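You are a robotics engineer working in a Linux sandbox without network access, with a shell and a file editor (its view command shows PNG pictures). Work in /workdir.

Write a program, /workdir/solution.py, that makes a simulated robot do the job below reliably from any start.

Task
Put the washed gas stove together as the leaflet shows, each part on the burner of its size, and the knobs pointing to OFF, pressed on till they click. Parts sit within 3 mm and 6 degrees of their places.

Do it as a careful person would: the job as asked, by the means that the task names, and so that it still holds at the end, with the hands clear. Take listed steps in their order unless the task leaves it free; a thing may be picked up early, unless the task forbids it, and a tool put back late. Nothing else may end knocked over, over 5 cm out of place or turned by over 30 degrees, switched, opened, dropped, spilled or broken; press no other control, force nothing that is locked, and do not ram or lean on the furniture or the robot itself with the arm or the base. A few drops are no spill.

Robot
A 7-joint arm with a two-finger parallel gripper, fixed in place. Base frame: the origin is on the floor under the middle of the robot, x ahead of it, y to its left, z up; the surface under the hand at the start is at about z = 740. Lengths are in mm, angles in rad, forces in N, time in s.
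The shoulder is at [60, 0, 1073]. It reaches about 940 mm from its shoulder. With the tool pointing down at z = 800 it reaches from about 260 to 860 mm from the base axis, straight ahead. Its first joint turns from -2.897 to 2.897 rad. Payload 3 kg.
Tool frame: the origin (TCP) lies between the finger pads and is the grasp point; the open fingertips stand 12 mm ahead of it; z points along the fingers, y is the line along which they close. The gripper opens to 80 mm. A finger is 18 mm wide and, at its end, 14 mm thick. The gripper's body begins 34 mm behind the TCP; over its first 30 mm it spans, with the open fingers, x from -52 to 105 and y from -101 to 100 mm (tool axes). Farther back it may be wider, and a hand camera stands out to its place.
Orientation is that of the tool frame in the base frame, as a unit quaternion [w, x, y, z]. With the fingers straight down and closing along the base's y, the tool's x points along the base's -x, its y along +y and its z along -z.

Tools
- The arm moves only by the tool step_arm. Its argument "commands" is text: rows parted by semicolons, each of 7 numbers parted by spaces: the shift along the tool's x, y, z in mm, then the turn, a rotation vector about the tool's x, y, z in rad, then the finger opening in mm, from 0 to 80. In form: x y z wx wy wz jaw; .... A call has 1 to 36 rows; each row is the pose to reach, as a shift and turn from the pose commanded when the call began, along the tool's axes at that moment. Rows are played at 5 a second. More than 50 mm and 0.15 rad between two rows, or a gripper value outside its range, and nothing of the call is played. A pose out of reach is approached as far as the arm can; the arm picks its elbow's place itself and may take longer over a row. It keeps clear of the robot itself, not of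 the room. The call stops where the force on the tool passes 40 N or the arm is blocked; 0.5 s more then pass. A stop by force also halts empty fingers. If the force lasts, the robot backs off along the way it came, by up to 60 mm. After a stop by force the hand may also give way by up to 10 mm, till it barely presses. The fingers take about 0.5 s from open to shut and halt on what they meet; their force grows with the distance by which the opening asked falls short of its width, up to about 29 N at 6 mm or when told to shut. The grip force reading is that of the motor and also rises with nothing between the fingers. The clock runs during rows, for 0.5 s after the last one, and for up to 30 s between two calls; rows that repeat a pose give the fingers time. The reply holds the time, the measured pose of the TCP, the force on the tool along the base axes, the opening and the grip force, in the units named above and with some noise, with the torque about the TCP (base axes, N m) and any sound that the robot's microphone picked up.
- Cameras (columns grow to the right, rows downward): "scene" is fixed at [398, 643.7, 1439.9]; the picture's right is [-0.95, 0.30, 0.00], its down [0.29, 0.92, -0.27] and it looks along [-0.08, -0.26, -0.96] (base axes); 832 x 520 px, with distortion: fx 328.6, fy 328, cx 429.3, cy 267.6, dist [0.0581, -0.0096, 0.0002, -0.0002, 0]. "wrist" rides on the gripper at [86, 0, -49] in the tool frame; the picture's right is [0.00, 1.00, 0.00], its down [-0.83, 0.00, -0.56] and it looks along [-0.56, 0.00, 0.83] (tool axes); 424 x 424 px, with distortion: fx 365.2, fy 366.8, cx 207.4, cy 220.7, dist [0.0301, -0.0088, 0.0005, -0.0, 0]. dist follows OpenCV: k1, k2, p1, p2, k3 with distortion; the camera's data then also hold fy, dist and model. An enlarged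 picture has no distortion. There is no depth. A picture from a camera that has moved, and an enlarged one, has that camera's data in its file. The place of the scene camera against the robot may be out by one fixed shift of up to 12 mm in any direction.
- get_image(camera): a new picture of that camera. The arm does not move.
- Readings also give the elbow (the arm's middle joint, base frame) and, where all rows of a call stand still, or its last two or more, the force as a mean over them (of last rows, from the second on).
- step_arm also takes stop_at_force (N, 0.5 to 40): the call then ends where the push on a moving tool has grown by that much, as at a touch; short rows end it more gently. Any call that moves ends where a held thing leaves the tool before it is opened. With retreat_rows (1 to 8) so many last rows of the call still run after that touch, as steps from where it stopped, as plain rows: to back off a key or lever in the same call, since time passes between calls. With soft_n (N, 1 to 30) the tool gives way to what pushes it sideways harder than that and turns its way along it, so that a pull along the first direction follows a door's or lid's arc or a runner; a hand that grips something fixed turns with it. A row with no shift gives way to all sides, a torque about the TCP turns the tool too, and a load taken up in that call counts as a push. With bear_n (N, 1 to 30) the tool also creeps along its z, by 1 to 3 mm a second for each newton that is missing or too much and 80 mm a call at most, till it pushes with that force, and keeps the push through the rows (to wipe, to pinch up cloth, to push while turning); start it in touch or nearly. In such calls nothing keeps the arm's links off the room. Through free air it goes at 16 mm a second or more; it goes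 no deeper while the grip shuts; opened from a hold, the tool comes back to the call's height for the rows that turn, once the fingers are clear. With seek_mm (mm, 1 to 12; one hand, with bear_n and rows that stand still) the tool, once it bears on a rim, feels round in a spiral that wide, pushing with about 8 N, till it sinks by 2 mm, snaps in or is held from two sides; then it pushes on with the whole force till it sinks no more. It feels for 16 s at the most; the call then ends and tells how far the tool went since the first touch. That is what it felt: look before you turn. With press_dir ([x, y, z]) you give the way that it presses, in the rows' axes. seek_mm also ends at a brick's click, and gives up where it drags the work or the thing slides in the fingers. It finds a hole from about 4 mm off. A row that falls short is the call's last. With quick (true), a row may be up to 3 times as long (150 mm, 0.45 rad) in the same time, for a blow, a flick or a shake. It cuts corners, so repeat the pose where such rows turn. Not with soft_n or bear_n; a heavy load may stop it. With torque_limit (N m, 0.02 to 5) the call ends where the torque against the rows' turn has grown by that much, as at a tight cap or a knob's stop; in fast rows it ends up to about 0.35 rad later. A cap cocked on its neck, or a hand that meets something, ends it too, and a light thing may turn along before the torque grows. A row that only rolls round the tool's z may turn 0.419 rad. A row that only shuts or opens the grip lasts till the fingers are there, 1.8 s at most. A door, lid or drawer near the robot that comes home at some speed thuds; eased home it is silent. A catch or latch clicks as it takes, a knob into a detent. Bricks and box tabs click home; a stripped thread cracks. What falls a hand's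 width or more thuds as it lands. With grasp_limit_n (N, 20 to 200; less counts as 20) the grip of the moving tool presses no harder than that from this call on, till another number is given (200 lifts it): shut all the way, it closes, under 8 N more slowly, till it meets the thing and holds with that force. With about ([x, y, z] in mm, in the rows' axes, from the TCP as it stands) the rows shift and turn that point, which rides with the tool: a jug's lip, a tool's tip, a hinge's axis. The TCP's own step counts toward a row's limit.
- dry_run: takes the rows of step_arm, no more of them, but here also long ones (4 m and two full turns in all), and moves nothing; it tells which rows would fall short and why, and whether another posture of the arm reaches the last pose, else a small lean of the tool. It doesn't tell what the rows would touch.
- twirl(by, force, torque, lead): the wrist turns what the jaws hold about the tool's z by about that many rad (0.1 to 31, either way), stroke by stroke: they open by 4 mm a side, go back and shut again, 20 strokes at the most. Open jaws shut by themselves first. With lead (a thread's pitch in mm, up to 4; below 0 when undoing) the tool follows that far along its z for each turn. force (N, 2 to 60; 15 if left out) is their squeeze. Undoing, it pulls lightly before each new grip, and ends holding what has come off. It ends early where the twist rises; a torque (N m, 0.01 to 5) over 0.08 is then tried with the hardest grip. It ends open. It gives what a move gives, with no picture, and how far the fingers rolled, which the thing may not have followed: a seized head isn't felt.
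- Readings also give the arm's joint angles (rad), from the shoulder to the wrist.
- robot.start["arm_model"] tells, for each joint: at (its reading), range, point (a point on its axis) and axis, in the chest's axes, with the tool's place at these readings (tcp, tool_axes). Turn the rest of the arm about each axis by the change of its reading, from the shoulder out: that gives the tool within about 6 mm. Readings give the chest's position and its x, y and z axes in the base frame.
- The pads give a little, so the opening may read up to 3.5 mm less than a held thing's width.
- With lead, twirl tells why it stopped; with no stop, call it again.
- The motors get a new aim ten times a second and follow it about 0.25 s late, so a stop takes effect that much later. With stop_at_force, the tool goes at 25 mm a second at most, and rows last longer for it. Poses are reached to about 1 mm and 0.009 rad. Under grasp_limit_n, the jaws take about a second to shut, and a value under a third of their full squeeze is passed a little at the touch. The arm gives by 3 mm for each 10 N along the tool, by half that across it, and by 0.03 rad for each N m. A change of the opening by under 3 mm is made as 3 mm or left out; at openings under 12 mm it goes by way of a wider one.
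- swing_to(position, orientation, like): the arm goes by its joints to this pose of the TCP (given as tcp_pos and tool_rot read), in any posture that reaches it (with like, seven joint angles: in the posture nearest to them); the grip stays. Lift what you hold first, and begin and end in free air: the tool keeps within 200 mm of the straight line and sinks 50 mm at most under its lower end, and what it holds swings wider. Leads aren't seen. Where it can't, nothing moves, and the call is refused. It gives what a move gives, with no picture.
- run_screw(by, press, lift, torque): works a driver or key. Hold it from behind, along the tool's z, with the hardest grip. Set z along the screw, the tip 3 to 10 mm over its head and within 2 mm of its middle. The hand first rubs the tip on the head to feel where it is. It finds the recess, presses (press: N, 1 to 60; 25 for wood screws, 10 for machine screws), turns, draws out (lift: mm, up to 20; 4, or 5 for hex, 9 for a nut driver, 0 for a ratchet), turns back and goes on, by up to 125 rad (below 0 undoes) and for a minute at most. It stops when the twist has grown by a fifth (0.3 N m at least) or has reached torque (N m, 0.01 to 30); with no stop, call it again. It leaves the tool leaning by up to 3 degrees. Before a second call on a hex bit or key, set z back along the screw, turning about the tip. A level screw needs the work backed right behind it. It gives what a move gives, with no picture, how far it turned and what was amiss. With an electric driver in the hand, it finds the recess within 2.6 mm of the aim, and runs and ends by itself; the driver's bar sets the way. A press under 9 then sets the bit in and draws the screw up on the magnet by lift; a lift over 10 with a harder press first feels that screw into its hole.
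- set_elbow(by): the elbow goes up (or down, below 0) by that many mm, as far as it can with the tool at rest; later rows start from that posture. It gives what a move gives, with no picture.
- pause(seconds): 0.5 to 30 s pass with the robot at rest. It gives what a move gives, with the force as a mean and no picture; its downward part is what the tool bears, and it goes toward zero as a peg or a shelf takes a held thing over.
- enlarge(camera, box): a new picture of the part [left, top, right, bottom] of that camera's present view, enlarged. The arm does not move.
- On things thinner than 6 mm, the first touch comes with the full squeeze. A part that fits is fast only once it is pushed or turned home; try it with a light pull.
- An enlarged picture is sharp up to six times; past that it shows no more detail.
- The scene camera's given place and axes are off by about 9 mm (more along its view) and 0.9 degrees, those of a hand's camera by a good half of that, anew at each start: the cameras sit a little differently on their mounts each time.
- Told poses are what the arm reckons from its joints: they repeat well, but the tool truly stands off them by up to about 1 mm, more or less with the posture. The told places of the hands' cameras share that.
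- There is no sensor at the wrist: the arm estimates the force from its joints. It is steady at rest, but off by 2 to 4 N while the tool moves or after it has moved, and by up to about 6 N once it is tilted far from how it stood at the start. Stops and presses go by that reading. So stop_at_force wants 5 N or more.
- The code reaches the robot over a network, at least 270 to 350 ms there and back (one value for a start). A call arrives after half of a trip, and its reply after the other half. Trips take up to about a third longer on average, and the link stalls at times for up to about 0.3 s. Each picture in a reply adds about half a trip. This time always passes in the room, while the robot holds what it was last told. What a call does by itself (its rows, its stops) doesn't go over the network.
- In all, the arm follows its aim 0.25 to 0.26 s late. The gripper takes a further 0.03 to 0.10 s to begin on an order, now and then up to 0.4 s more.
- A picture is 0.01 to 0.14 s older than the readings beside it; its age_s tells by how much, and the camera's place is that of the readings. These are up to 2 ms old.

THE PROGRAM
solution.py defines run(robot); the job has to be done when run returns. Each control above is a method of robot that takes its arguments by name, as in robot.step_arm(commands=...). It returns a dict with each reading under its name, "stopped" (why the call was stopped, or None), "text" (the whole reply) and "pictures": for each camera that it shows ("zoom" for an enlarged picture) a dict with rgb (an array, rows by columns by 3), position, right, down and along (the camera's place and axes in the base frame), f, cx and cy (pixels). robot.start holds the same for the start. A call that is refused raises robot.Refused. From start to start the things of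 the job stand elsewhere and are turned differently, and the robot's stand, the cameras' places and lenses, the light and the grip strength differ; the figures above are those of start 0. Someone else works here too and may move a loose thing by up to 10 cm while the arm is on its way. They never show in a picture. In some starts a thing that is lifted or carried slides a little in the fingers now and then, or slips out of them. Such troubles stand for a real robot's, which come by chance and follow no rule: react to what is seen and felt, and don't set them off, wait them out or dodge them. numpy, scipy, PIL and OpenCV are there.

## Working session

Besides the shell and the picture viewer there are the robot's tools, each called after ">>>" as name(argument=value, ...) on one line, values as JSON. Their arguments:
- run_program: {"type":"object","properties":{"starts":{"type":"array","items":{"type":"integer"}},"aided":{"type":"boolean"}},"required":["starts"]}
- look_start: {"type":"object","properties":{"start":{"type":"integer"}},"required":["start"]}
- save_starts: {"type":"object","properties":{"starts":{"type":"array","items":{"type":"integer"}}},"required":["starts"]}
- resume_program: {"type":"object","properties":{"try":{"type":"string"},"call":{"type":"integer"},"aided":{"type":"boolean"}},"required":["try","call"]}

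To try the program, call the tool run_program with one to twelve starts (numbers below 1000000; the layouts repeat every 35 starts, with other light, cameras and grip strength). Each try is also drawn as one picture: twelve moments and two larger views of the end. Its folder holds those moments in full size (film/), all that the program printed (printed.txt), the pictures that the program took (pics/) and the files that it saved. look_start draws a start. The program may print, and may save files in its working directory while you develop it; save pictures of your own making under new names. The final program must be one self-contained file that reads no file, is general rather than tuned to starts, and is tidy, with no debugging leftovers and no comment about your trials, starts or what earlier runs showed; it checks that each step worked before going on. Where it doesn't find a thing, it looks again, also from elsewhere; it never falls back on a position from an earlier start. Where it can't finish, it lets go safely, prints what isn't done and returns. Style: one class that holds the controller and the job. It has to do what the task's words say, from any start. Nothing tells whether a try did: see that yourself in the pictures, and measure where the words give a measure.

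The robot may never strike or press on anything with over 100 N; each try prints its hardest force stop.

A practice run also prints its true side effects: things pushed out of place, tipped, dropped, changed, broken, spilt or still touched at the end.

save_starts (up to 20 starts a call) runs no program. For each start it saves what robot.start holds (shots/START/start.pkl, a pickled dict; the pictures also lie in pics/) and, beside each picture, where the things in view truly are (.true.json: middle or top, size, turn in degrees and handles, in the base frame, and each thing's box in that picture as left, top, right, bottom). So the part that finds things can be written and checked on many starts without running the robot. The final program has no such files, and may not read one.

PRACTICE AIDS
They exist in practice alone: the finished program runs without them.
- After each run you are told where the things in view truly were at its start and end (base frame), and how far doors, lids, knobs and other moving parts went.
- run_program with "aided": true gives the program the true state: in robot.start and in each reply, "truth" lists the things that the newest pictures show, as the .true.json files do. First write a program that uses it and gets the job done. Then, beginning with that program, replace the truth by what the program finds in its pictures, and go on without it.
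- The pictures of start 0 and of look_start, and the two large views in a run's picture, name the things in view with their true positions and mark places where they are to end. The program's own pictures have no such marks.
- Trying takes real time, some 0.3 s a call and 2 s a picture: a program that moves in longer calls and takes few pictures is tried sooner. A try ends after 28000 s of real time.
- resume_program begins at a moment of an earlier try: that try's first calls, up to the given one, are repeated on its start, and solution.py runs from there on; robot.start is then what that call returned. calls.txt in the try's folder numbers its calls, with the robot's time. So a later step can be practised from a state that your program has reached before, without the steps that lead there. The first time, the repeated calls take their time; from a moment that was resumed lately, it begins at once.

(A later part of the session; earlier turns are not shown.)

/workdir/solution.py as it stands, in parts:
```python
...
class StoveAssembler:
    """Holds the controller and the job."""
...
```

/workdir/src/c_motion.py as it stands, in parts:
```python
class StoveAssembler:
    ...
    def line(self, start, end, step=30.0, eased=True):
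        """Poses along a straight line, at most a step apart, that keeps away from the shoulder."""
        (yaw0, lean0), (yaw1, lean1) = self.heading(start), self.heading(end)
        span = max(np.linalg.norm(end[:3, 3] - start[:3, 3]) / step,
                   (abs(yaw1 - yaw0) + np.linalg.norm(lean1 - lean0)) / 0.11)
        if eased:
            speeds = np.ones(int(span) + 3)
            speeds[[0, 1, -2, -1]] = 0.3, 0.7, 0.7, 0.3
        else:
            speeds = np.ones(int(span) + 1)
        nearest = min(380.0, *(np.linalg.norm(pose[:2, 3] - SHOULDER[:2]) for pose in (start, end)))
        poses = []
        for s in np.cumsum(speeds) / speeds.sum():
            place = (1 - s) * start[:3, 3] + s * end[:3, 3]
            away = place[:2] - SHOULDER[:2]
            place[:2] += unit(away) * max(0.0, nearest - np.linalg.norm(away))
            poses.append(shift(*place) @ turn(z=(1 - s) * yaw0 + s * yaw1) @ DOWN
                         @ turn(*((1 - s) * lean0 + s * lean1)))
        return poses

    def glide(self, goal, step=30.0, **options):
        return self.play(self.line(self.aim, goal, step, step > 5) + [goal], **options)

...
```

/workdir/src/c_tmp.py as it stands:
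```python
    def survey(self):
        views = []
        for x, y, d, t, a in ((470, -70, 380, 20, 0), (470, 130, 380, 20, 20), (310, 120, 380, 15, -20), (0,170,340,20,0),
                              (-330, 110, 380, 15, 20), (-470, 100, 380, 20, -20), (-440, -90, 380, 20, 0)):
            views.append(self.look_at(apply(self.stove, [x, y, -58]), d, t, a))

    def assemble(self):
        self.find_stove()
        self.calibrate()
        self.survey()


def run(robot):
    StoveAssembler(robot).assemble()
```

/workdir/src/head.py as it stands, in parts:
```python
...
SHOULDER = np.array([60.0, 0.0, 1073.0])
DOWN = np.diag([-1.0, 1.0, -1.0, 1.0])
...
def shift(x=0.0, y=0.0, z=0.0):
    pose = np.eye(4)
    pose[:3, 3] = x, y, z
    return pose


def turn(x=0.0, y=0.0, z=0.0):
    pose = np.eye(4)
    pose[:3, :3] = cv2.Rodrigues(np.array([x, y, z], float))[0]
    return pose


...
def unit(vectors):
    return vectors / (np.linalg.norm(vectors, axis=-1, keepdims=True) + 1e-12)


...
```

>>> run_program(starts=[13,19], aided=true)

```text
start 13: the program ran to its end; ended at 0 s after 1 calls; force stops 0; side effects: none; picture: runs/011_start13/film.png
truly, at the start (base frame, mm): gas stove middle [470.0, -170.0, 782.0], turned -90.0 degrees; large drip dish middle [530.0, -707.0, 754.0], turned -90.0 degrees; large burner crown middle [595.0, 230.0, 758.0], turned -90.0 degrees; large burner cap middle [500.0, -585.0, 755.0], turned -90.0 degrees; pan support middle [380.0, 360.0, 775.0], turned -90.0 degrees; small drip dish middle [375.0, -707.0, 754.0], turned -90.0 degrees; small burner crown middle [313.0, 239.0, 758.0], turned -15.0 degrees; small burner cap middle [570.0, -473.0, 755.0], turned 2.0 degrees; pan support middle [465.0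, 195.0, 775.0], turned -75.0 degrees; medium drip dish middle [345.0, -540.0, 754.0], turned -92.0 degrees; medium burner crown middle [337.0, 155.0, 758.0], turned -90.0 degrees; medium burner cap middle [476.0, -477.0, 755.0], turned -170.0 degrees; pan support middle [550.0, 360.0, 775.0], turned -60.0 degrees; stove knob middle [590.0, 145.0, 761.0], turned -90.0 degrees; stove knob middle [678.0, -593.0, 759.0], turned -106.0 degrees; stove knob middle [600.0, -547.0, 761.0], turned -69.0 degrees
truly, at the end (base frame, mm): gas stove middle [470.0, -170.0, 782.0], turned -90.0 degrees; large drip dish middle [530.0, -707.0, 754.0], turned -90.0 degrees; large burner crown middle [595.0, 230.0, 758.0], turned -90.0 degrees; large burner cap middle [500.0, -585.0, 755.0], turned -90.0 degrees; pan support middle [380.0, 360.0, 775.0], turned -90.0 degrees; small drip dish middle [375.0, -707.0, 754.0], turned -90.0 degrees; small burner crown middle [313.0, 239.0, 758.0], turned -15.0 degrees; small burner cap middle [570.0, -473.0, 755.0], turned 2.0 degrees; pan support middle [465.0, 195.0, 775.0], turned -75.0 degrees; medium drip dish middle [345.0, -540.0, 754.0], turned -92.0 degrees; medium burner crown middle [337.0, 155.0, 758.0], turned -90.0 degrees; medium burner cap middle [476.0, -477.0, 755.0], turned -170.0 degrees; pan support middle [550.0, 360.0, 775.0], turned -60.0 degrees; stove knob middle [590.0, 145.0, 761.0], turned -90.0 degrees; stove knob middle [678.0, -593.0, 759.0], turned -106.0 degrees; stove knob middle [600.0, -547.0, 761.0], turned -69.0 degrees
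Traceback (most recent call last):
  File "solution.py", line 518, in run
    try: d.assemble()
         ~~~~~~~~~~^^
  File "solution.py", line 470, in assemble
    self.find_stove()
    ~~~~~~~~~~~~~~~^^
  File "solution.py", line 405, in find_stove
    spots = np.vstack([spots, self.spots_on_plate(self.look_at(target, 330, 20))[1]])
                                                  ~~~~~~~~~~~~^^^^^^^^^^^^^^^^^
  File "solution.py", line 349, in look_at
    self.travel(poses[best])
    ~~~~~~~~~~~^^^^^^^^^^^^^
  File "solution.py", line 172, in travel
    return self.play(self.route(self.aim, goal, cloud, self.height_maps(self.held)[0]))
           ~~~~~~~~~^^^^^^^^^^^^^^^^^^^^^^^^^^^^^^^^^^^^^^^^^^^^^^^^^^^^^^^^^^^^^^^^^^^
  File "solution.py", line 116, in play
    self.note(self.robot.step_arm(commands=commands, **options))
              ~~~~~~~~~~~~~~~~~~~^^^^^^^^^^^^^^^^^^^^^^^^^^^^^^
  File "solution.py", line 488, in g
    o = f(**kw); s.calls += 1; s.t = o.get('t', s.t)
Refused: row 6 steps farther than a row can; nothing moved

calls 0 pics 0 sim 0 cpu 0

start 19: the program ran to its end; ended at 15 s after 9 calls; force stops 0; side effects: none; picture: runs/011_start19/film.png
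truly, at the start (base frame, mm): gas stove middle [417.0, 389.0, 782.0], turned -45.0 degrees; large drip dish middle [839.0, 52.0, 754.0], turned -45.0 degrees; large burner crown middle [223.0, 760.0, 758.0], turned -45.0 degrees; large burner cap middle [706.0, 100.0, 755.0], turned 144.0 degrees; pan support middle [-21.0, 700.0, 775.0], turned -45.0 degrees; small drip dish middle [689.0, -84.0, 754.0], turned 134.0 degrees; small burner crown middle [12.0, 540.0, 754.0], turned -69.0 degrees; small burner cap middle [721.0, 226.0, 755.0], turned -45.0 degrees; pan support middle [156.0, 643.0, 775.0], turned -30.0 degrees; medium drip dish middle [573.0, 33.0, 754.0], turned 1.0 degrees; medium burner crown middle [93.0, 525.0, 758.0], turned -45.0 degrees; medium burner cap middle [658.0, 177.0, 755.0], turned -45.0 degrees; pan support middle [99.0, 820.0, 775.0], turned -15.0 degrees; stove knob middle [303.0, 723.0, 761.0], turned 47.0 degrees; stove knob middle [776.0, 281.0, 761.0], turned -158.0 degrees; stove knob middle [690.0, 372.0, 753.0], turned -128.0 degrees
truly, at the end (base frame, mm): gas stove middle [417.0, 389.0, 782.0], turned -45.0 degrees; large drip dish middle [839.0, 52.0, 754.0], turned -45.0 degrees; large burner crown middle [223.0, 760.0, 758.0], turned -45.0 degrees; large burner cap middle [706.0, 100.0, 755.0], turned 144.0 degrees; pan support middle [-21.0, 700.0, 775.0], turned -45.0 degrees; small drip dish middle [689.0, -84.0, 754.0], turned 134.0 degrees; small burner crown middle [12.0, 540.0, 754.0], turned -69.0 degrees; small burner cap middle [721.0, 226.0, 755.0], turned -45.0 degrees; pan support middle [156.0, 643.0, 775.0], turned -30.0 degrees; medium drip dish middle [573.0, 33.0, 754.0], turned 1.0 degrees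; medium burner crown middle [93.0, 525.0, 758.0], turned -45.0 degrees; medium burner cap middle [658.0, 177.0, 755.0], turned -45.0 degrees; pan support middle [99.0, 820.0, 775.0], turned -15.0 degrees; stove knob middle [303.0, 723.0, 761.0], turned 47.0 degrees; stove knob middle [776.0, 281.0, 761.0], turned -158.0 degrees; stove knob middle [690.0, 372.0, 753.0], turned -128.0 degrees
Traceback (most recent call last):
  File "solution.py", line 518, in run
    try: d.assemble()
         ~~~~~~~~~~^^
  File "solution.py", line 470, in assemble
    self.find_stove()
    ~~~~~~~~~~~~~~~^^
  File "solution.py", line 405, in find_stove
    spots = np.vstack([spots, self.spots_on_plate(self.look_at(target, 330, 20))[1]])
                                                  ~~~~~~~~~~~~^^^^^^^^^^^^^^^^^
  File "solution.py", line 349, in look_at
    self.travel(poses[best])
    ~~~~~~~~~~~^^^^^^^^^^^^^
  File "solution.py", line 172, in travel
    return self.play(self.route(self.aim, goal, cloud, self.height_maps(self.held)[0]))
           ~~~~~~~~~^^^^^^^^^^^^^^^^^^^^^^^^^^^^^^^^^^^^^^^^^^^^^^^^^^^^^^^^^^^^^^^^^^^
  File "solution.py", line 116, in play
    self.note(self.robot.step_arm(commands=commands, **options))
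              ~~~~~~~~~~~~~~~~~~~^^^^^^^^^^^^^^^^^^^^^^^^^^^^^^
  File "solution.py", line 488, in g
    o = f(**kw); s.calls += 1; s.t = o.get('t', s.t)
Refused: row 9 steps farther than a row can; nothing moved

calls 8 pics 4 sim 13.7 cpu 1
```

```bash
cd /workdir && python - <<'E'
s=open('src/c_motion.py').read()
a=s.index('        span = max(np.linalg.norm(end[:3, 3] - start[:3, 3]) / step,')
b=s.index('    def glide(')
s=s[:a]+'''        track = np.linspace(start[:3, 3], end[:3, 3], 41)
        away = track[:, :2] - SHOULDER[:2]
        radii = np.linalg.norm(away, axis=1, keepdims=True)
        track[:, :2] += unit(away) * np.maximum(0.0, min(380.0, *radii[[0, -1], 0]) - radii)
        lengths = np.r_[0, np.cumsum(np.linalg.norm(np.diff(track, axis=0), axis=1) + 1e-9)]
        span = max(lengths[-1] / step, (abs(yaw1 - yaw0) + np.linalg.norm(lean1 - lean0)) / 0.11)
        speeds = np.ones(int(span) + (3 if eased else 1))
        if eased:
            speeds[[0, 1, -2, -1]] = 0.3, 0.7, 0.7, 0.3
        return [shift(*(np.interp(s * lengths[-1], lengths, axis) for axis in track.T))
                @ turn(z=(1 - s) * yaw0 + s * yaw1) @ DOWN @ turn(*((1 - s) * lean0 + s * lean1))
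                for s in np.cumsum(speeds) / speeds.sum()]

'''+s[b:]
open('src/c_motion.py','w').write(s)
E
cat src/head.py src/c_motion.py src/c_stove.py src/c_tmp.py src/debug.py > solution.py
```

```text
(no output)
```

>>> run_program(starts=[13,19], aided=true)

```text
start 13: the program ran to its end; ended at 80 s after 44 calls; force stops 0; side effects: none; picture: runs/012_start13/film.png
truly, at the start (base frame, mm): gas stove middle [470.0, -170.0, 782.0], turned -90.0 degrees; large drip dish middle [530.0, -707.0, 754.0], turned -90.0 degrees; large burner crown middle [595.0, 230.0, 758.0], turned -90.0 degrees; large burner cap middle [500.0, -585.0, 755.0], turned -90.0 degrees; pan support middle [380.0, 360.0, 775.0], turned -90.0 degrees; small drip dish middle [375.0, -707.0, 754.0], turned -90.0 degrees; small burner crown middle [313.0, 239.0, 758.0], turned -15.0 degrees; small burner cap middle [570.0, -473.0, 755.0], turned 2.0 degrees; pan support middle [465.0, 195.0, 775.0], turned -75.0 degrees; medium drip dish middle [345.0, -540.0, 754.0], turned -92.0 degrees; medium burner crown middle [337.0, 155.0, 758.0], turned -90.0 degrees; medium burner cap middle [476.0, -477.0, 755.0], turned -170.0 degrees; pan support middle [550.0, 360.0, 775.0], turned -60.0 degrees; stove knob middle [590.0, 145.0, 761.0], turned -90.0 degrees; stove knob middle [678.0, -593.0, 759.0], turned -106.0 degrees; stove knob middle [600.0, -547.0, 761.0], turned -69.0 degrees
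truly, at the end (base frame, mm): gas stove middle [470.0, -170.0, 782.0], turned -90.0 degrees; large drip dish middle [530.0, -707.0, 754.0], turned -90.0 degrees; large burner crown middle [595.0, 230.0, 758.0], turned -90.0 degrees; large burner cap middle [500.0, -585.0, 755.0], turned -90.0 degrees; pan support middle [380.0, 360.0, 775.0], turned -90.0 degrees; small drip dish middle [375.0, -707.0, 754.0], turned -90.0 degrees; small burner crown middle [313.0, 239.0, 758.0], turned -15.0 degrees; small burner cap middle [570.0, -473.0, 755.0], turned 2.0 degrees; pan support middle [465.0, 195.0, 775.0], turned -75.0 degrees; medium drip dish middle [345.0, -540.0, 754.0], turned -92.0 degrees; medium burner crown middle [337.0, 155.0, 758.0], turned -90.0 degrees; medium burner cap middle [476.0, -477.0, 755.0], turned -170.0 degrees; pan support middle [550.0, 360.0, 775.0], turned -60.0 degrees; stove knob middle [590.0, 145.0, 761.0], turned -90.0 degrees; stove knob middle [678.0, -593.0, 759.0], turned -106.0 degrees; stove knob middle [600.0, -547.0, 761.0], turned -69.0 degrees
calibrated (11, 40, np.float64(0.082)) [ 0.94 -1.2  -2.41 -2.3  -0.6   1.11] stove [ 495.64 -170.47  807.36] -90.06 pics 15
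calls 44 pics 22 sim 79.6 cpu 4

start 19: the program ran to its end; ended at 90 s after 46 calls; force stops 0; side effects: none; picture: runs/012_start19/film.png
truly, at the start (base frame, mm): gas stove middle [417.0, 389.0, 782.0], turned -45.0 degrees; large drip dish middle [839.0, 52.0, 754.0], turned -45.0 degrees; large burner crown middle [223.0, 760.0, 758.0], turned -45.0 degrees; large burner cap middle [706.0, 100.0, 755.0], turned 144.0 degrees; pan support middle [-21.0, 700.0, 775.0], turned -45.0 degrees; small drip dish middle [689.0, -84.0, 754.0], turned 134.0 degrees; small burner crown middle [12.0, 540.0, 754.0], turned -69.0 degrees; small burner cap middle [721.0, 226.0, 755.0], turned -45.0 degrees; pan support middle [156.0, 643.0, 775.0], turned -30.0 degrees; medium drip dish middle [573.0, 33.0, 754.0], turned 1.0 degrees; medium burner crown middle [93.0, 525.0, 758.0], turned -45.0 degrees; medium burner cap middle [658.0, 177.0, 755.0], turned -45.0 degrees; pan support middle [99.0, 820.0, 775.0], turned -15.0 degrees; stove knob middle [303.0, 723.0, 761.0], turned 47.0 degrees; stove knob middle [776.0, 281.0, 761.0], turned -158.0 degrees; stove knob middle [690.0, 372.0, 753.0], turned -128.0 degrees
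truly, at the end (base frame, mm): gas stove middle [417.0, 389.0, 782.0], turned -45.0 degrees; large drip dish middle [839.0, 52.0, 754.0], turned -45.0 degrees; large burner crown middle [223.0, 760.0, 758.0], turned -45.0 degrees; large burner cap middle [706.0, 100.0, 755.0], turned 144.0 degrees; pan support middle [-21.0, 700.0, 775.0], turned -45.0 degrees; small drip dish middle [689.0, -84.0, 754.0], turned 134.0 degrees; small burner crown middle [12.0, 540.0, 754.0], turned -69.0 degrees; small burner cap middle [721.0, 226.0, 755.0], turned -45.0 degrees; pan support middle [156.0, 643.0, 775.0], turned -30.0 degrees; medium drip dish middle [573.0, 33.0, 754.0], turned 1.0 degrees; medium burner crown middle [93.0, 525.0, 758.0], turned -45.0 degrees; medium burner cap middle [658.0, 177.0, 755.0], turned -45.0 degrees; pan support middle [99.0, 820.0, 775.0], turned -15.0 degrees; stove knob middle [303.0, 723.0, 761.0], turned 47.0 degrees; stove knob middle [776.0, 281.0, 761.0], turned -158.0 degrees; stove knob middle [690.0, 372.0, 753.0], turned -128.0 degrees
calibrated (11, 38, np.float64(0.091)) [  1.24  -3.3    0.66  -0.38  -2.99 -12.25] stove [435.87 407.64 806.95] -44.98 pics 16
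calls 46 pics 23 sim 89.6 cpu 5
```

```bash
cd /workdir && cat > tmp/lg.py <<'E'
import pickle,cv2,numpy as np,sys,glob
def load(run):
    d=pickle.load(open(glob.glob(f'/workdir/runs/{run}/log.pkl')[0],'rb'))
    for l in d['log']: l['picture']['rgb']=cv2.imdecode(l['picture']['rgb'],cv2.IMREAD_UNCHANGED)
    return d
def sheet(ims,cols=4,path='/workdir/tmp/a.png',scale=1):
    ims=list(ims)
    while len(ims)%cols: ims.append(np.zeros_like(ims[0]))
    im=np.vstack([np.hstack(ims[i:i+cols]) for i in range(0,len(ims),cols)])[...,::-1]
    if scale!=1: im=cv2.resize(im,None,fx=scale,fy=scale,interpolation=cv2.INTER_AREA)
    cv2.imwrite(path,im)
def label(im,t):
    im=im.copy(); cv2.putText(im,t,(4,16),0,0.5,(255,0,255),1); return im
if __name__=='__main__':
    d=load(sys.argv[1]); L=d['log']; idx=eval(sys.argv[2])
    sheet([label(L[i]['picture']['rgb'],f"{i%len(L)} {L[i]['tag'][:40]}") for i in idx],int(sys.argv[3]) if len(sys.argv)>3 else 4,scale=float(sys.argv[4]) if len(sys.argv)>4 else 1)
E
python tmp/lg.py 012_start19 "list(range(5))+list(range(-7,0))"
python - <<'E'
import sys; sys.path.insert(0,'/workdir/tmp')
from lg import *
np.set_printoptions(suppress=True,precision=2,linewidth=200)
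d=load('012_start13')
for m in d['moves']: print(m[0],m[1][:3,3],np.array(m[2]),m[3], None if m[7] is None else '')
E
```

```text
0 [ 220.7 -308.9 1117.9] [-1.03 -0.66 -0.05  2.57 -0.03  1.24 -1.06] [-9.9, 109.9, 1373.2] None
1 [ 405.6   93.5 1046.7] [-0.55 -0.56  0.74  2.5   0.33  1.33 -0.31] [-9.1, 106.9, 1374.0] 
3 [ 326.3  239.5 1047.1] [-0.19 -0.61  0.84  2.49  0.39  1.37 -0.37] [-62.8, 85.1, 1363.2] 
5 [ 410.7  -74.5 1045.6] [-0.74 -0.45  0.5   2.51  0.19  1.3  -0.18] [33.1, 78.0, 1389.0] 
7 [ 338.7 -225.7 1045.4] [-1.   -0.42  0.3   2.51  0.11  1.28 -0.1 ] [50.0, 61.0, 1394.0] 
9 [ 352.4 -143.6 1039.9] [-0.87 -0.43  0.38  2.52  0.12  1.42 -0.13] [42.9, 68.0, 1392.0] 
11 [354.9 -36.4 949.8] [-0.79 -0.72  0.7   2.94  0.7   0.97  0.83] [-16.9, 151.9, 1352.1] 
13 [ 354.2 -223.4  951.2] [-1.19 -0.28  0.48  2.65  0.35  0.96  0.48] [89.1, 29.1, 1396.9] 
15 [ 333.  -219.5  924.2] [-1.02 -0.35  0.39  2.86  0.22  0.62 -0.43] [67.0, 48.0, 1396.0] 
17 [374.  -54.1 925.3] [-0.75 -0.3   0.68  2.72  0.03  1.02 -0.47] [71.0, 60.9, 1394.0] 
19 [ 324.2 -208.6  988.9] [-0.69 -0.55  0.03  2.84  0.02  0.85 -1.79] [-12.1, 63.0, 1385.0] 
21 [ 356.2 -142.9  881.5] [-0.59 -0.25  0.17  2.95  0.1   0.45 -1.63] [66.9, 12.1, 1399.1] 
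23 [ 379.4 -260.9  978.1] [-0.57 -0.32 -0.11  2.72 -0.12  0.62 -2.81] [36.1, 5.0, 1399.1] 
25 [ 381.5 -137.7  962.2] [-0.44 -0.39 -0.01  2.77  0.12  0.86 -2.42] [21.0, 18.0, 1397.2] 
27 [376.4  26.4 862.8] [-0.63 -0.23  0.8   2.89  0.33  0.56 -0.23] [81.9, 58.0, 1394.0] 
29 [ 363.2 -324.9  864. ] [-1.15  0.11  0.32  2.58 -0.08  0.47  0.06] [129.0, -90.8, 1379.0] 
31 [ 395.8 -590.  1035.9] [-1.24  0.64  0.27  1.21 -0.14  1.56  0.07] [164.1, -232.1, 1278.1] 
33 [ 520.3 -570.1 1014.1] [-1.13  0.68  0.34  1.26 -0.23  1.24 -0.2 ] [194.8, -222.1, 1270.9] 
35 [ 583.  -432.4 1036.9] [-0.95  0.64  0.36  1.23 -0.13  1.54  0.36] [228.9, -188.0, 1280.2] 
37 [ 622.2 -158.1  998.8] [-0.79  0.38  0.58  1.78 -0.19  1.3   0.14] [218.9, -96.1, 1342.0] 
39 [ 590.7  149.8 1043.8] [-0.45  0.38  0.87  1.73 -0.33  1.55 -0.03] [239.2, -16.0, 1346.0] 
41 [ 539.3  285.2 1037. ] [-0.34  0.31  0.94  1.86 -0.17  1.33  0.42] [218.1, 15.0, 1358.1] 
43 [ 360.   233.7 1036.9] [-0.27 -0.5   0.86  2.45  0.35  1.31 -0.32] [-25.2, 87.8, 1376.0] 
```

View /workdir/tmp/a.png

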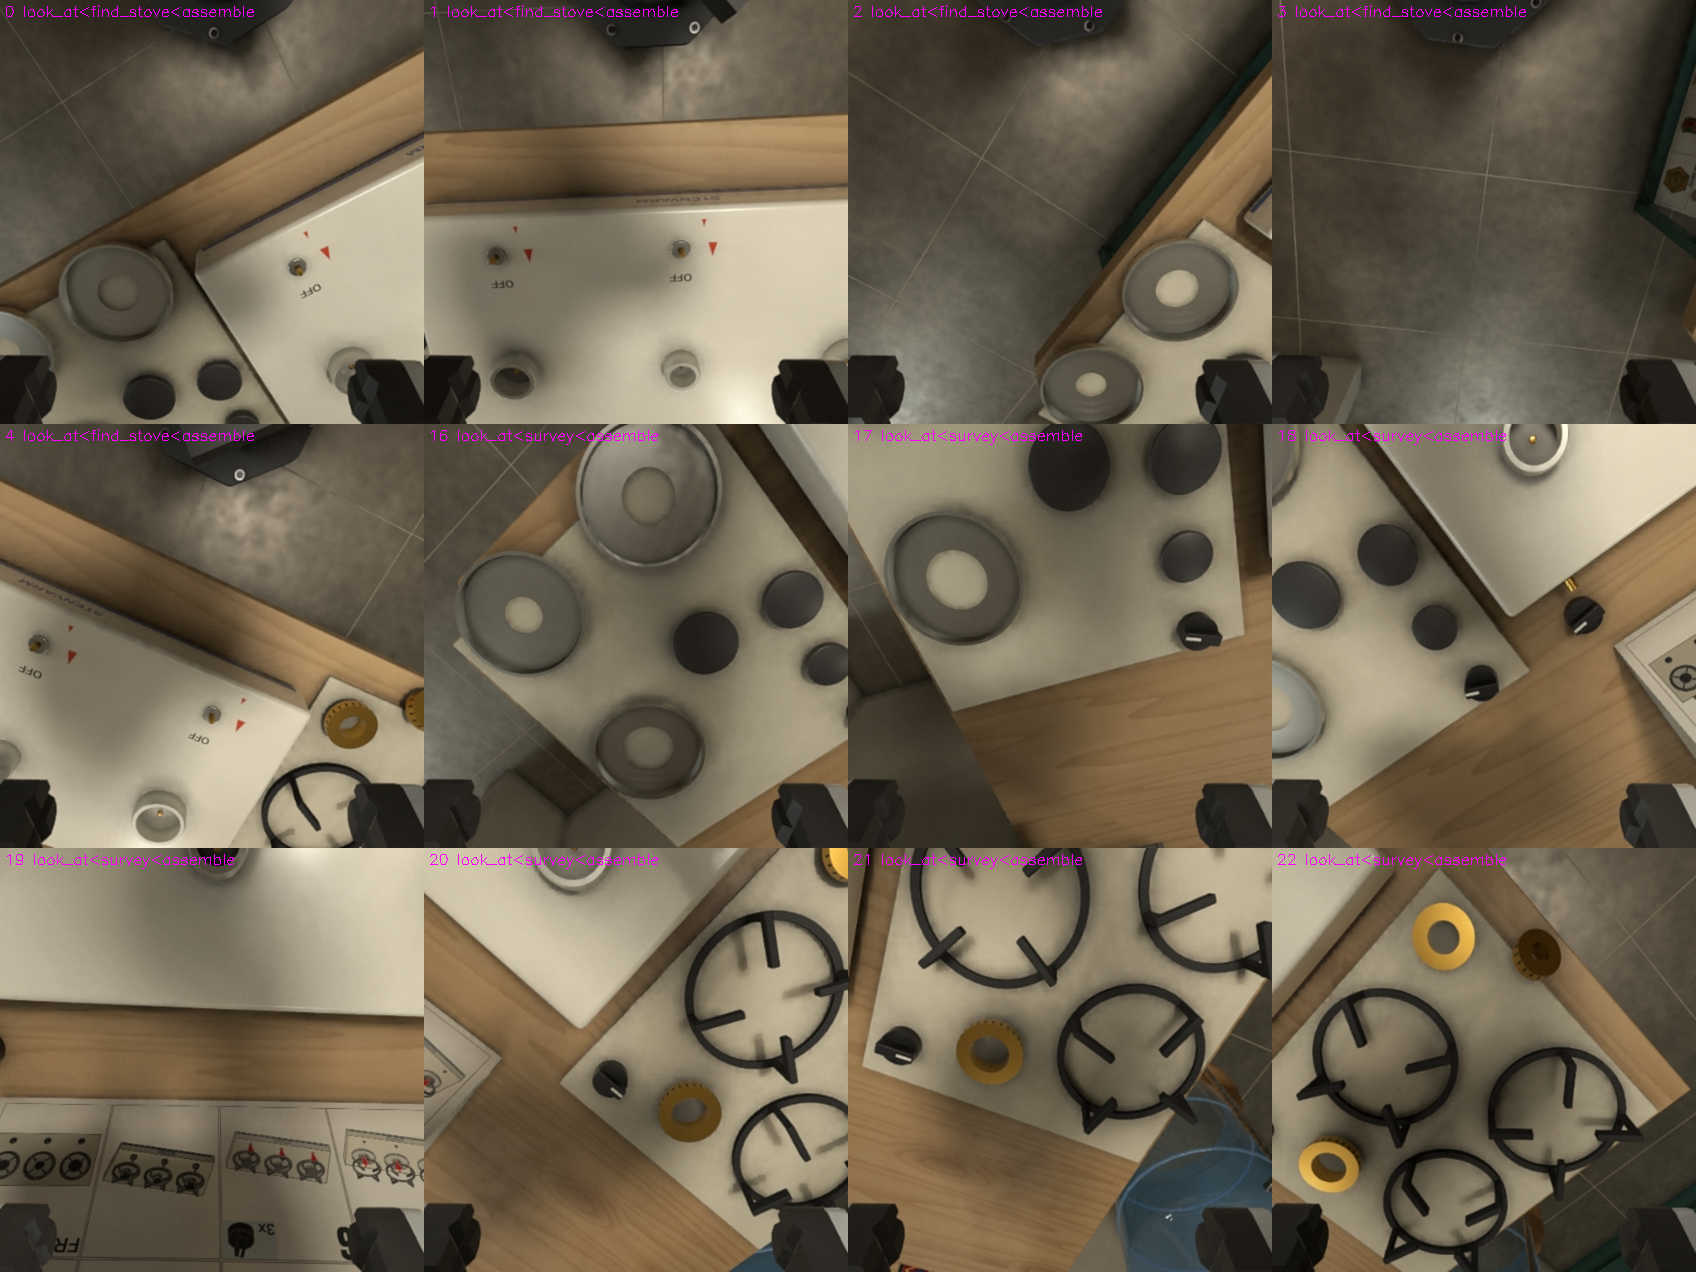

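```bash
cd /workdir && python - <<'E'
import pickle,numpy as np,sys
sys.path.insert(0,'/workdir')
from solution import *
M=[]
for i in range(35):
    class Rb: start=pickle.load(open(f'/workdir/shots/{i}/start.pkl','rb'))
    a=StoveAssembler(Rb); p=Rb.start['pictures']['wrist']
    M.append(np.r_[a.mount[:3,3],np.degrees(np.arcsin(a.mount[:2,2])),np.degrees(a.mount[0,0]),p['f'],p['cx'],p['cy'],p['dist'][:2]*100])
M=np.array(M); print(M.min(0),M.max(0),M[[9,19]],sep='\n')
E
```

```text
[ 85.2   -0.4  -50.1  -34.34  -0.09  -0.14 365.2  207.4  220.7    3.01  -0.88]
[ 86.6    0.5  -48.7  -34.09   0.15   0.08 365.2  207.4  220.7    3.01  -0.88]
[[ 86.     0.2  -49.4  -34.22   0.15   0.07 365.2  207.4  220.7    3.01  -0.88]
 [ 85.4    0.2  -49.7  -34.22   0.02  -0.04 365.2  207.4  220.7    3.01  -0.88]]
```

>>> run_program(starts=[3,5,10,15,18,26,27,33], aided=true)

```text
start 3: the program ran to its end; ended at 90 s after 46 calls; force stops 0; side effects: none; picture: runs/013_start3/film.png
truly, at the start (base frame, mm): gas stove middle [413.0, 308.0, 782.0], turned -44.0 degrees; large drip dish middle [839.0, -19.0, 754.0], turned -45.0 degrees; large burner crown middle [225.0, 690.0, 758.0], turned -45.0 degrees; large burner cap middle [732.0, 46.0, 755.0], turned -45.0 degrees; pan support middle [-19.0, 629.0, 775.0], turned -45.0 degrees; small drip dish middle [728.0, -144.0, 754.0], turned -62.0 degrees; small burner crown middle [5.0, 479.0, 754.0], turned -8.0 degrees; small burner cap middle [721.0, 156.0, 755.0], turned -45.0 degrees; pan support middle [158.0, 573.0, 775.0], turned -30.0 degrees; medium drip dish middle [612.0, -18.0, 754.0], turned -45.0 degrees; medium burner crown middle [97.0, 454.0, 758.0], turned -45.0 degrees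; medium burner cap middle [658.0, 106.0, 755.0], turned -45.0 degrees; pan support middle [101.0, 750.0, 775.0], turned -15.0 degrees; stove knob middle [282.0, 627.0, 761.0], turned -45.0 degrees; stove knob middle [863.0, 144.0, 761.0], turned -7.0 degrees; stove knob middle [788.0, 192.0, 761.0], turned -125.0 degrees
truly, at the end (base frame, mm): gas stove middle [413.0, 308.0, 782.0], turned -44.0 degrees; large drip dish middle [839.0, -19.0, 754.0], turned -45.0 degrees; large burner crown middle [225.0, 690.0, 758.0], turned -45.0 degrees; large burner cap middle [732.0, 46.0, 755.0], turned -45.0 degrees; pan support middle [-19.0, 629.0, 775.0], turned -45.0 degrees; small drip dish middle [728.0, -144.0, 754.0], turned -62.0 degrees; small burner crown middle [5.0, 479.0, 754.0], turned -8.0 degrees; small burner cap middle [721.0, 156.0, 755.0], turned -45.0 degrees; pan support middle [158.0, 573.0, 775.0], turned -30.0 degrees; medium drip dish middle [612.0, -18.0, 754.0], turned -45.0 degrees; medium burner crown middle [97.0, 454.0, 758.0], turned -45.0 degrees; medium burner cap middle [658.0, 106.0, 755.0], turned -45.0 degrees; pan support middle [101.0, 750.0, 775.0], turned -15.0 degrees; stove knob middle [282.0, 627.0, 761.0], turned -45.0 degrees; stove knob middle [863.0, 144.0, 761.0], turned -7.0 degrees; stove knob middle [788.0, 192.0, 761.0], turned -125.0 degrees
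calibrated (11, 36, np.float64(0.159)) [ 1.3   1.12 -0.79  0.52  3.53  1.06] stove [431.8  326.02 807.09] -44.45 pics 16
calls 46 pics 23 sim 89.0 cpu 5

start 5: the program ran to its end; ended at 88 s after 46 calls; force stops 0; side effects: none; picture: runs/013_start5/film.png
truly, at the start (base frame, mm): gas stove middle [417.0, 318.0, 782.0], turned -45.0 degrees; large drip dish middle [832.0, -32.0, 754.0], turned 43.0 degrees; large burner crown middle [230.0, 696.0, 758.0], turned -47.0 degrees; large burner cap middle [732.0, 46.0, 755.0], turned -45.0 degrees; pan support middle [-16.0, 642.0, 775.0], turned -47.0 degrees; small drip dish middle [730.0, -129.0, 754.0], turned -45.0 degrees; small burner crown middle [34.0, 524.0, 758.0], turned -47.0 degrees; small burner cap middle [721.0, 156.0, 755.0], turned -45.0 degrees; pan support middle [160.0, 581.0, 775.0], turned -32.0 degrees; medium drip dish middle [612.0, -18.0, 754.0], turned -45.0 degrees; medium burner crown middle [54.0, 441.0, 755.0], turned -68.0 degrees; medium burner cap middle [658.0, 106.0, 755.0], turned -45.0 degrees; pan support middle [191.0, 829.0, 775.0], turned -134.0 degrees; stove knob middle [276.0, 647.0, 761.0], turned -153.0 degrees; stove knob middle [853.0, 139.0, 761.0], turned -5.0 degrees; stove knob middle [759.0, 197.0, 761.0], turned 45.0 degrees
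truly, at the end (base frame, mm): gas stove middle [417.0, 318.0, 782.0], turned -45.0 degrees; large drip dish middle [832.0, -32.0, 754.0], turned 43.0 degrees; large burner crown middle [230.0, 696.0, 758.0], turned -47.0 degrees; large burner cap middle [732.0, 46.0, 755.0], turned -45.0 degrees; pan support middle [-16.0, 642.0, 775.0], turned -47.0 degrees; small drip dish middle [730.0, -129.0, 754.0], turned -45.0 degrees; small burner crown middle [34.0, 524.0, 758.0], turned -47.0 degrees; small burner cap middle [721.0, 156.0, 755.0], turned -45.0 degrees; pan support middle [160.0, 581.0, 775.0], turned -32.0 degrees; medium drip dish middle [612.0, -18.0, 754.0], turned -45.0 degrees; medium burner crown middle [54.0, 441.0, 755.0], turned -68.0 degrees; medium burner cap middle [658.0, 106.0, 755.0], turned -45.0 degrees; pan support middle [191.0, 829.0, 775.0], turned -134.0 degrees; stove knob middle [276.0, 647.0, 761.0], turned -153.0 degrees; stove knob middle [853.0, 139.0, 761.0], turned -5.0 degrees; stove knob middle [759.0, 197.0, 761.0], turned 45.0 degrees
calibrated (11, 39, np.float64(0.185)) [-1.08  2.91 -5.01  1.34 -3.06  6.4 ] stove [435.63 337.84 807.18] -44.89 pics 16
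calls 46 pics 23 sim 87.7 cpu 5

start 10: the program ran to its end; ended at 89 s after 46 calls; force stops 0; side effects: none; picture: runs/013_start10/film.png
truly, at the start (base frame, mm): gas stove middle [401.0, 370.0, 782.0], turned -45.0 degrees; large drip dish middle [839.0, 52.0, 754.0], turned -45.0 degrees; large burner crown middle [223.0, 760.0, 758.0], turned -45.0 degrees; large burner cap middle [732.0, 117.0, 755.0], turned -45.0 degrees; pan support middle [-21.0, 700.0, 775.0], turned -45.0 degrees; small drip dish middle [730.0, -58.0, 754.0], turned -45.0 degrees; small burner crown middle [2.0, 549.0, 754.0], turned -99.0 degrees; small burner cap middle [742.0, 209.0, 755.0], turned 54.0 degrees; pan support middle [155.0, 643.0, 775.0], turned -30.0 degrees; medium drip dish middle [612.0, 53.0, 754.0], turned -45.0 degrees; medium burner crown middle [93.0, 525.0, 758.0], turned -45.0 degrees; medium burner cap middle [658.0, 177.0, 755.0], turned -45.0 degrees; pan support middle [99.0, 820.0, 775.0], turned -15.0 degrees; stove knob middle [279.0, 697.0, 761.0], turned -45.0 degrees; stove knob middle [874.0, 207.0, 761.0], turned 13.0 degrees; stove knob middle [753.0, 352.0, 753.0], turned 68.0 degrees
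truly, at the end (base frame, mm): gas stove middle [401.0, 370.0, 782.0], turned -45.0 degrees; large drip dish middle [839.0, 52.0, 754.0], turned -45.0 degrees; large burner crown middle [223.0, 760.0, 758.0], turned -45.0 degrees; large burner cap middle [732.0, 117.0, 755.0], turned -45.0 degrees; pan support middle [-21.0, 700.0, 775.0], turned -45.0 degrees; small drip dish middle [730.0, -58.0, 754.0], turned -45.0 degrees; small burner crown middle [2.0, 549.0, 754.0], turned -99.0 degrees; small burner cap middle [742.0, 209.0, 755.0], turned 54.0 degrees; pan support middle [155.0, 643.0, 775.0], turned -30.0 degrees; medium drip dish middle [612.0, 53.0, 754.0], turned -45.0 degrees; medium burner crown middle [93.0, 525.0, 758.0], turned -45.0 degrees; medium burner cap middle [658.0, 177.0, 755.0], turned -45.0 degrees; pan support middle [99.0, 820.0, 775.0], turned -15.0 degrees; stove knob middle [279.0, 697.0, 761.0], turned -45.0 degrees; stove knob middle [874.0, 207.0, 761.0], turned 13.0 degrees; stove knob middle [753.0, 352.0, 753.0], turned 68.0 degrees
calibrated (11, 39, np.float64(0.117)) [  2.25  -2.78  -7.85   5.03 -10.4   -4.94] stove [418.91 388.36 807.24] -45.34 pics 16
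calls 46 pics 23 sim 88.7 cpu 5

start 15: the program ran to its end; ended at 76 s after 40 calls; force stops 0; side effects: none; picture: runs/013_start15/film.png
truly, at the start (base frame, mm): gas stove middle [470.0, 80.0, 782.0], turned -90.0 degrees; large drip dish middle [530.0, -457.0, 754.0], turned -90.0 degrees; large burner crown middle [595.0, 474.0, 758.0], turned -92.0 degrees; large burner cap middle [500.0, -335.0, 755.0], turned -90.0 degrees; pan support middle [384.0, 611.0, 775.0], turned -92.0 degrees; small drip dish middle [375.0, -457.0, 754.0], turned -90.0 degrees; small burner crown middle [336.0, 492.0, 758.0], turned -92.0 degrees; small burner cap middle [570.0, -250.0, 755.0], turned -90.0 degrees; pan support middle [464.0, 443.0, 775.0], turned -77.0 degrees; medium drip dish middle [344.0, -304.0, 754.0], turned -81.0 degrees; medium burner crown middle [335.0, 407.0, 758.0], turned -92.0 degrees; medium burner cap middle [490.0, -240.0, 755.0], turned -90.0 degrees; pan support middle [554.0, 606.0, 775.0], turned -62.0 degrees; stove knob middle [623.0, 411.0, 761.0], turned -94.0 degrees; stove knob middle [682.0, -224.0, 758.0], turned -90.0 degrees; stove knob middle [719.0, -443.0, 753.0], turned 144.0 degrees
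truly, at the end (base frame, mm): gas stove middle [470.0, 80.0, 782.0], turned -90.0 degrees; large drip dish middle [530.0, -457.0, 754.0], turned -90.0 degrees; large burner crown middle [595.0, 474.0, 758.0], turned -92.0 degrees; large burner cap middle [500.0, -335.0, 755.0], turned -90.0 degrees; pan support middle [384.0, 611.0, 775.0], turned -92.0 degrees; small drip dish middle [375.0, -457.0, 754.0], turned -90.0 degrees; small burner crown middle [336.0, 492.0, 758.0], turned -92.0 degrees; small burner cap middle [570.0, -250.0, 755.0], turned -90.0 degrees; pan support middle [464.0, 443.0, 775.0], turned -77.0 degrees; medium drip dish middle [344.0, -304.0, 754.0], turned -81.0 degrees; medium burner crown middle [335.0, 407.0, 758.0], turned -92.0 degrees; medium burner cap middle [490.0, -240.0, 755.0], turned -90.0 degrees; pan support middle [554.0, 606.0, 775.0], turned -62.0 degrees; stove knob middle [623.0, 411.0, 761.0], turned -94.0 degrees; stove knob middle [682.0, -224.0, 758.0], turned -90.0 degrees; stove knob middle [719.0, -443.0, 753.0], turned 144.0 degrees
calibrated (11, 39, np.float64(0.112)) [-1.82  4.28  0.07 11.67 -1.32 11.15] stove [496.44  80.11 807.09] -90.0 pics 13
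calls 40 pics 20 sim 75.4 cpu 4

start 18: the program ran to its end; ended at 75 s after 40 calls; force stops 0; side effects: none; picture: runs/013_start18/film.png
truly, at the start (base frame, mm): gas stove middle [536.0, 293.0, 782.0], turned -45.0 degrees; large drip dish middle [945.0, -54.0, 754.0], turned -45.0 degrees; large burner crown middle [329.0, 654.0, 758.0], turned -45.0 degrees; large burner cap middle [838.0, 11.0, 755.0], turned -45.0 degrees; pan support middle [85.0, 594.0, 775.0], turned -45.0 degrees; small drip dish middle [836.0, -164.0, 754.0], turned -45.0 degrees; small burner crown middle [138.0, 477.0, 758.0], turned -45.0 degrees; small burner cap middle [827.0, 120.0, 755.0], turned -45.0 degrees; pan support middle [262.0, 537.0, 775.0], turned -30.0 degrees; medium drip dish middle [696.0, -73.0, 754.0], turned 106.0 degrees; medium burner crown middle [187.0, 385.0, 758.0], turned 135.0 degrees; medium burner cap middle [764.0, 71.0, 755.0], turned -45.0 degrees; pan support middle [205.0, 714.0, 775.0], turned -15.0 degrees; stove knob middle [385.0, 591.0, 761.0], turned -45.0 degrees; stove knob middle [909.0, 196.0, 758.0], turned -55.0 degrees; stove knob middle [887.0, 74.0, 761.0], turned -60.0 degrees
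truly, at the end (base frame, mm): gas stove middle [536.0, 293.0, 782.0], turned -45.0 degrees; large drip dish middle [945.0, -54.0, 754.0], turned -45.0 degrees; large burner crown middle [329.0, 654.0, 758.0], turned -45.0 degrees; large burner cap middle [838.0, 11.0, 755.0], turned -45.0 degrees; pan support middle [85.0, 594.0, 775.0], turned -45.0 degrees; small drip dish middle [836.0, -164.0, 754.0], turned -45.0 degrees; small burner crown middle [138.0, 477.0, 758.0], turned -45.0 degrees; small burner cap middle [827.0, 120.0, 755.0], turned -45.0 degrees; pan support middle [262.0, 537.0, 775.0], turned -30.0 degrees; medium drip dish middle [696.0, -73.0, 754.0], turned 106.0 degrees; medium burner crown middle [187.0, 385.0, 758.0], turned 135.0 degrees; medium burner cap middle [764.0, 71.0, 755.0], turned -45.0 degrees; pan support middle [205.0, 714.0, 775.0], turned -15.0 degrees; stove knob middle [385.0, 591.0, 761.0], turned -45.0 degrees; stove knob middle [909.0, 196.0, 758.0], turned -55.0 degrees; stove knob middle [887.0, 74.0, 761.0], turned -60.0 degrees
calibrated (11, 39, np.float64(0.132)) [ 5.61  1.73 -9.29 -5.4  -8.58 -7.38] stove [553.47 312.62 806.5 ] -44.39 pics 13
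calls 40 pics 20 sim 74.2 cpu 4

start 26: the program ran to its end; ended at 89 s after 46 calls; force stops 0; side effects: none; picture: runs/013_start26/film.png
truly, at the start (base frame, mm): gas stove middle [417.0, 389.0, 782.0], turned -45.0 degrees; large drip dish middle [839.0, 52.0, 754.0], turned -45.0 degrees; large burner crown middle [223.0, 760.0, 758.0], turned -45.0 degrees; large burner cap middle [732.0, 117.0, 755.0], turned -45.0 degrees; pan support middle [-21.0, 700.0, 775.0], turned -45.0 degrees; small drip dish middle [730.0, -58.0, 754.0], turned -45.0 degrees; small burner crown middle [32.0, 583.0, 758.0], turned -45.0 degrees; small burner cap middle [702.0, 238.0, 755.0], turned -156.0 degrees; pan support middle [155.0, 643.0, 775.0], turned -30.0 degrees; medium drip dish middle [612.0, 53.0, 754.0], turned -45.0 degrees; medium burner crown middle [93.0, 525.0, 758.0], turned -45.0 degrees; medium burner cap middle [658.0, 177.0, 755.0], turned -45.0 degrees; pan support middle [99.0, 820.0, 775.0], turned -15.0 degrees; stove knob middle [279.0, 697.0, 761.0], turned -45.0 degrees; stove knob middle [810.0, 266.0, 761.0], turned -92.0 degrees; stove knob middle [727.0, 357.0, 753.0], turned 160.0 degrees
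truly, at the end (base frame, mm): gas stove middle [417.0, 389.0, 782.0], turned -45.0 degrees; large drip dish middle [839.0, 52.0, 754.0], turned -45.0 degrees; large burner crown middle [223.0, 760.0, 758.0], turned -45.0 degrees; large burner cap middle [732.0, 117.0, 755.0], turned -45.0 degrees; pan support middle [-21.0, 700.0, 775.0], turned -45.0 degrees; small drip dish middle [730.0, -58.0, 754.0], turned -45.0 degrees; small burner crown middle [32.0, 583.0, 758.0], turned -45.0 degrees; small burner cap middle [702.0, 238.0, 755.0], turned -156.0 degrees; pan support middle [155.0, 643.0, 775.0], turned -30.0 degrees; medium drip dish middle [612.0, 53.0, 754.0], turned -45.0 degrees; medium burner crown middle [93.0, 525.0, 758.0], turned -45.0 degrees; medium burner cap middle [658.0, 177.0, 755.0], turned -45.0 degrees; pan support middle [99.0, 820.0, 775.0], turned -15.0 degrees; stove knob middle [279.0, 697.0, 761.0], turned -45.0 degrees; stove knob middle [810.0, 266.0, 761.0], turned -92.0 degrees; stove knob middle [727.0, 357.0, 753.0], turned 160.0 degrees
calibrated (11, 38, np.float64(0.148)) [-3.93 -5.66  2.28  1.81 -6.42  5.89] stove [435.22 407.95 807.38] -44.95 pics 16
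calls 46 pics 23 sim 88.0 cpu 5

start 27: the program ran to its end; ended at 74 s after 40 calls; force stops 0; side effects: none; picture: runs/013_start27/film.png
truly, at the start (base frame, mm): gas stove middle [488.0, 318.0, 782.0], turned -45.0 degrees; large drip dish middle [910.0, -19.0, 754.0], turned -45.0 degrees; large burner crown middle [293.0, 689.0, 758.0], turned -45.0 degrees; large burner cap middle [803.0, 46.0, 755.0], turned -45.0 degrees; pan support middle [49.0, 629.0, 775.0], turned -45.0 degrees; small drip dish middle [800.0, -129.0, 754.0], turned -45.0 degrees; small burner crown middle [78.0, 496.0, 758.0], turned -161.0 degrees; small burner cap middle [782.0, 170.0, 755.0], turned 35.0 degrees; pan support middle [226.0, 573.0, 775.0], turned -30.0 degrees; medium drip dish middle [668.0, -61.0, 754.0], turned -45.0 degrees; medium burner crown middle [164.0, 454.0, 758.0], turned -45.0 degrees; medium burner cap middle [728.0, 106.0, 755.0], turned -45.0 degrees; pan support middle [170.0, 750.0, 775.0], turned -15.0 degrees; stove knob middle [350.0, 626.0, 761.0], turned -45.0 degrees; stove knob middle [907.0, 155.0, 761.0], turned 54.0 degrees; stove knob middle [880.0, 89.0, 761.0], turned -54.0 degrees
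truly, at the end (base frame, mm): gas stove middle [488.0, 318.0, 782.0], turned -45.0 degrees; large drip dish middle [910.0, -19.0, 754.0], turned -45.0 degrees; large burner crown middle [293.0, 689.0, 758.0], turned -45.0 degrees; large burner cap middle [803.0, 46.0, 755.0], turned -45.0 degrees; pan support middle [49.0, 629.0, 775.0], turned -45.0 degrees; small drip dish middle [800.0, -129.0, 754.0], turned -45.0 degrees; small burner crown middle [78.0, 496.0, 758.0], turned -161.0 degrees; small burner cap middle [782.0, 170.0, 755.0], turned 35.0 degrees; pan support middle [226.0, 573.0, 775.0], turned -30.0 degrees; medium drip dish middle [668.0, -61.0, 754.0], turned -45.0 degrees; medium burner crown middle [164.0, 454.0, 758.0], turned -45.0 degrees; medium burner cap middle [728.0, 106.0, 755.0], turned -45.0 degrees; pan support middle [170.0, 750.0, 775.0], turned -15.0 degrees; stove knob middle [350.0, 626.0, 761.0], turned -45.0 degrees; stove knob middle [907.0, 155.0, 761.0], turned 54.0 degrees; stove knob middle [880.0, 89.0, 761.0], turned -54.0 degrees
calibrated (11, 36, np.float64(0.183)) [-4.53  0.81 12.03  5.95 -6.95 -5.39] stove [506.43 336.56 806.63] -44.94 pics 13
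calls 40 pics 20 sim 73.4 cpu 4

start 33: the program ran to its end; ended at 77 s after 40 calls; force stops 0; side effects: none; picture: runs/013_start33/film.png
truly, at the start (base frame, mm): gas stove middle [488.0, 247.0, 782.0], turned -45.0 degrees; large drip dish middle [910.0, -90.0, 754.0], turned -45.0 degrees; large burner crown middle [293.0, 619.0, 758.0], turned -45.0 degrees; large burner cap middle [803.0, -25.0, 755.0], turned -45.0 degrees; pan support middle [49.0, 559.0, 775.0], turned -45.0 degrees; small drip dish middle [790.0, -199.0, 754.0], turned -46.0 degrees; small burner crown middle [123.0, 423.0, 758.0], turned -58.0 degrees; small burner cap middle [792.0, 85.0, 755.0], turned -45.0 degrees; pan support middle [226.0, 502.0, 775.0], turned -30.0 degrees; medium drip dish middle [682.0, -88.0, 754.0], turned -45.0 degrees; medium burner crown middle [161.0, 358.0, 758.0], turned 33.0 degrees; medium burner cap middle [726.0, 49.0, 755.0], turned -56.0 degrees; pan support middle [170.0, 679.0, 775.0], turned -15.0 degrees; stove knob middle [357.0, 571.0, 761.0], turned 175.0 degrees; stove knob middle [818.0, 188.0, 759.0], turned -57.0 degrees; stove knob middle [901.0, 130.0, 759.0], turned -117.0 degrees
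truly, at the end (base frame, mm): gas stove middle [488.0, 247.0, 782.0], turned -45.0 degrees; large drip dish middle [910.0, -90.0, 754.0], turned -45.0 degrees; large burner crown middle [293.0, 619.0, 758.0], turned -45.0 degrees; large burner cap middle [803.0, -25.0, 755.0], turned -45.0 degrees; pan support middle [49.0, 559.0, 775.0], turned -45.0 degrees; small drip dish middle [790.0, -199.0, 754.0], turned -46.0 degrees; small burner crown middle [123.0, 423.0, 758.0], turned -58.0 degrees; small burner cap middle [792.0, 85.0, 755.0], turned -45.0 degrees; pan support middle [226.0, 502.0, 775.0], turned -30.0 degrees; medium drip dish middle [682.0, -88.0, 754.0], turned -45.0 degrees; medium burner crown middle [161.0, 358.0, 758.0], turned 33.0 degrees; medium burner cap middle [726.0, 49.0, 755.0], turned -56.0 degrees; pan support middle [170.0, 679.0, 775.0], turned -15.0 degrees; stove knob middle [357.0, 571.0, 761.0], turned 175.0 degrees; stove knob middle [818.0, 188.0, 759.0], turned -57.0 degrees; stove knob middle [901.0, 130.0, 759.0], turned -117.0 degrees
calibrated (11, 38, np.float64(0.134)) [-0.97 -1.35 -5.3   0.22 -1.08 -0.26] stove [506.3  265.7  806.71] -45.0 pics 13
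calls 40 pics 20 sim 76.4 cpu 4
```

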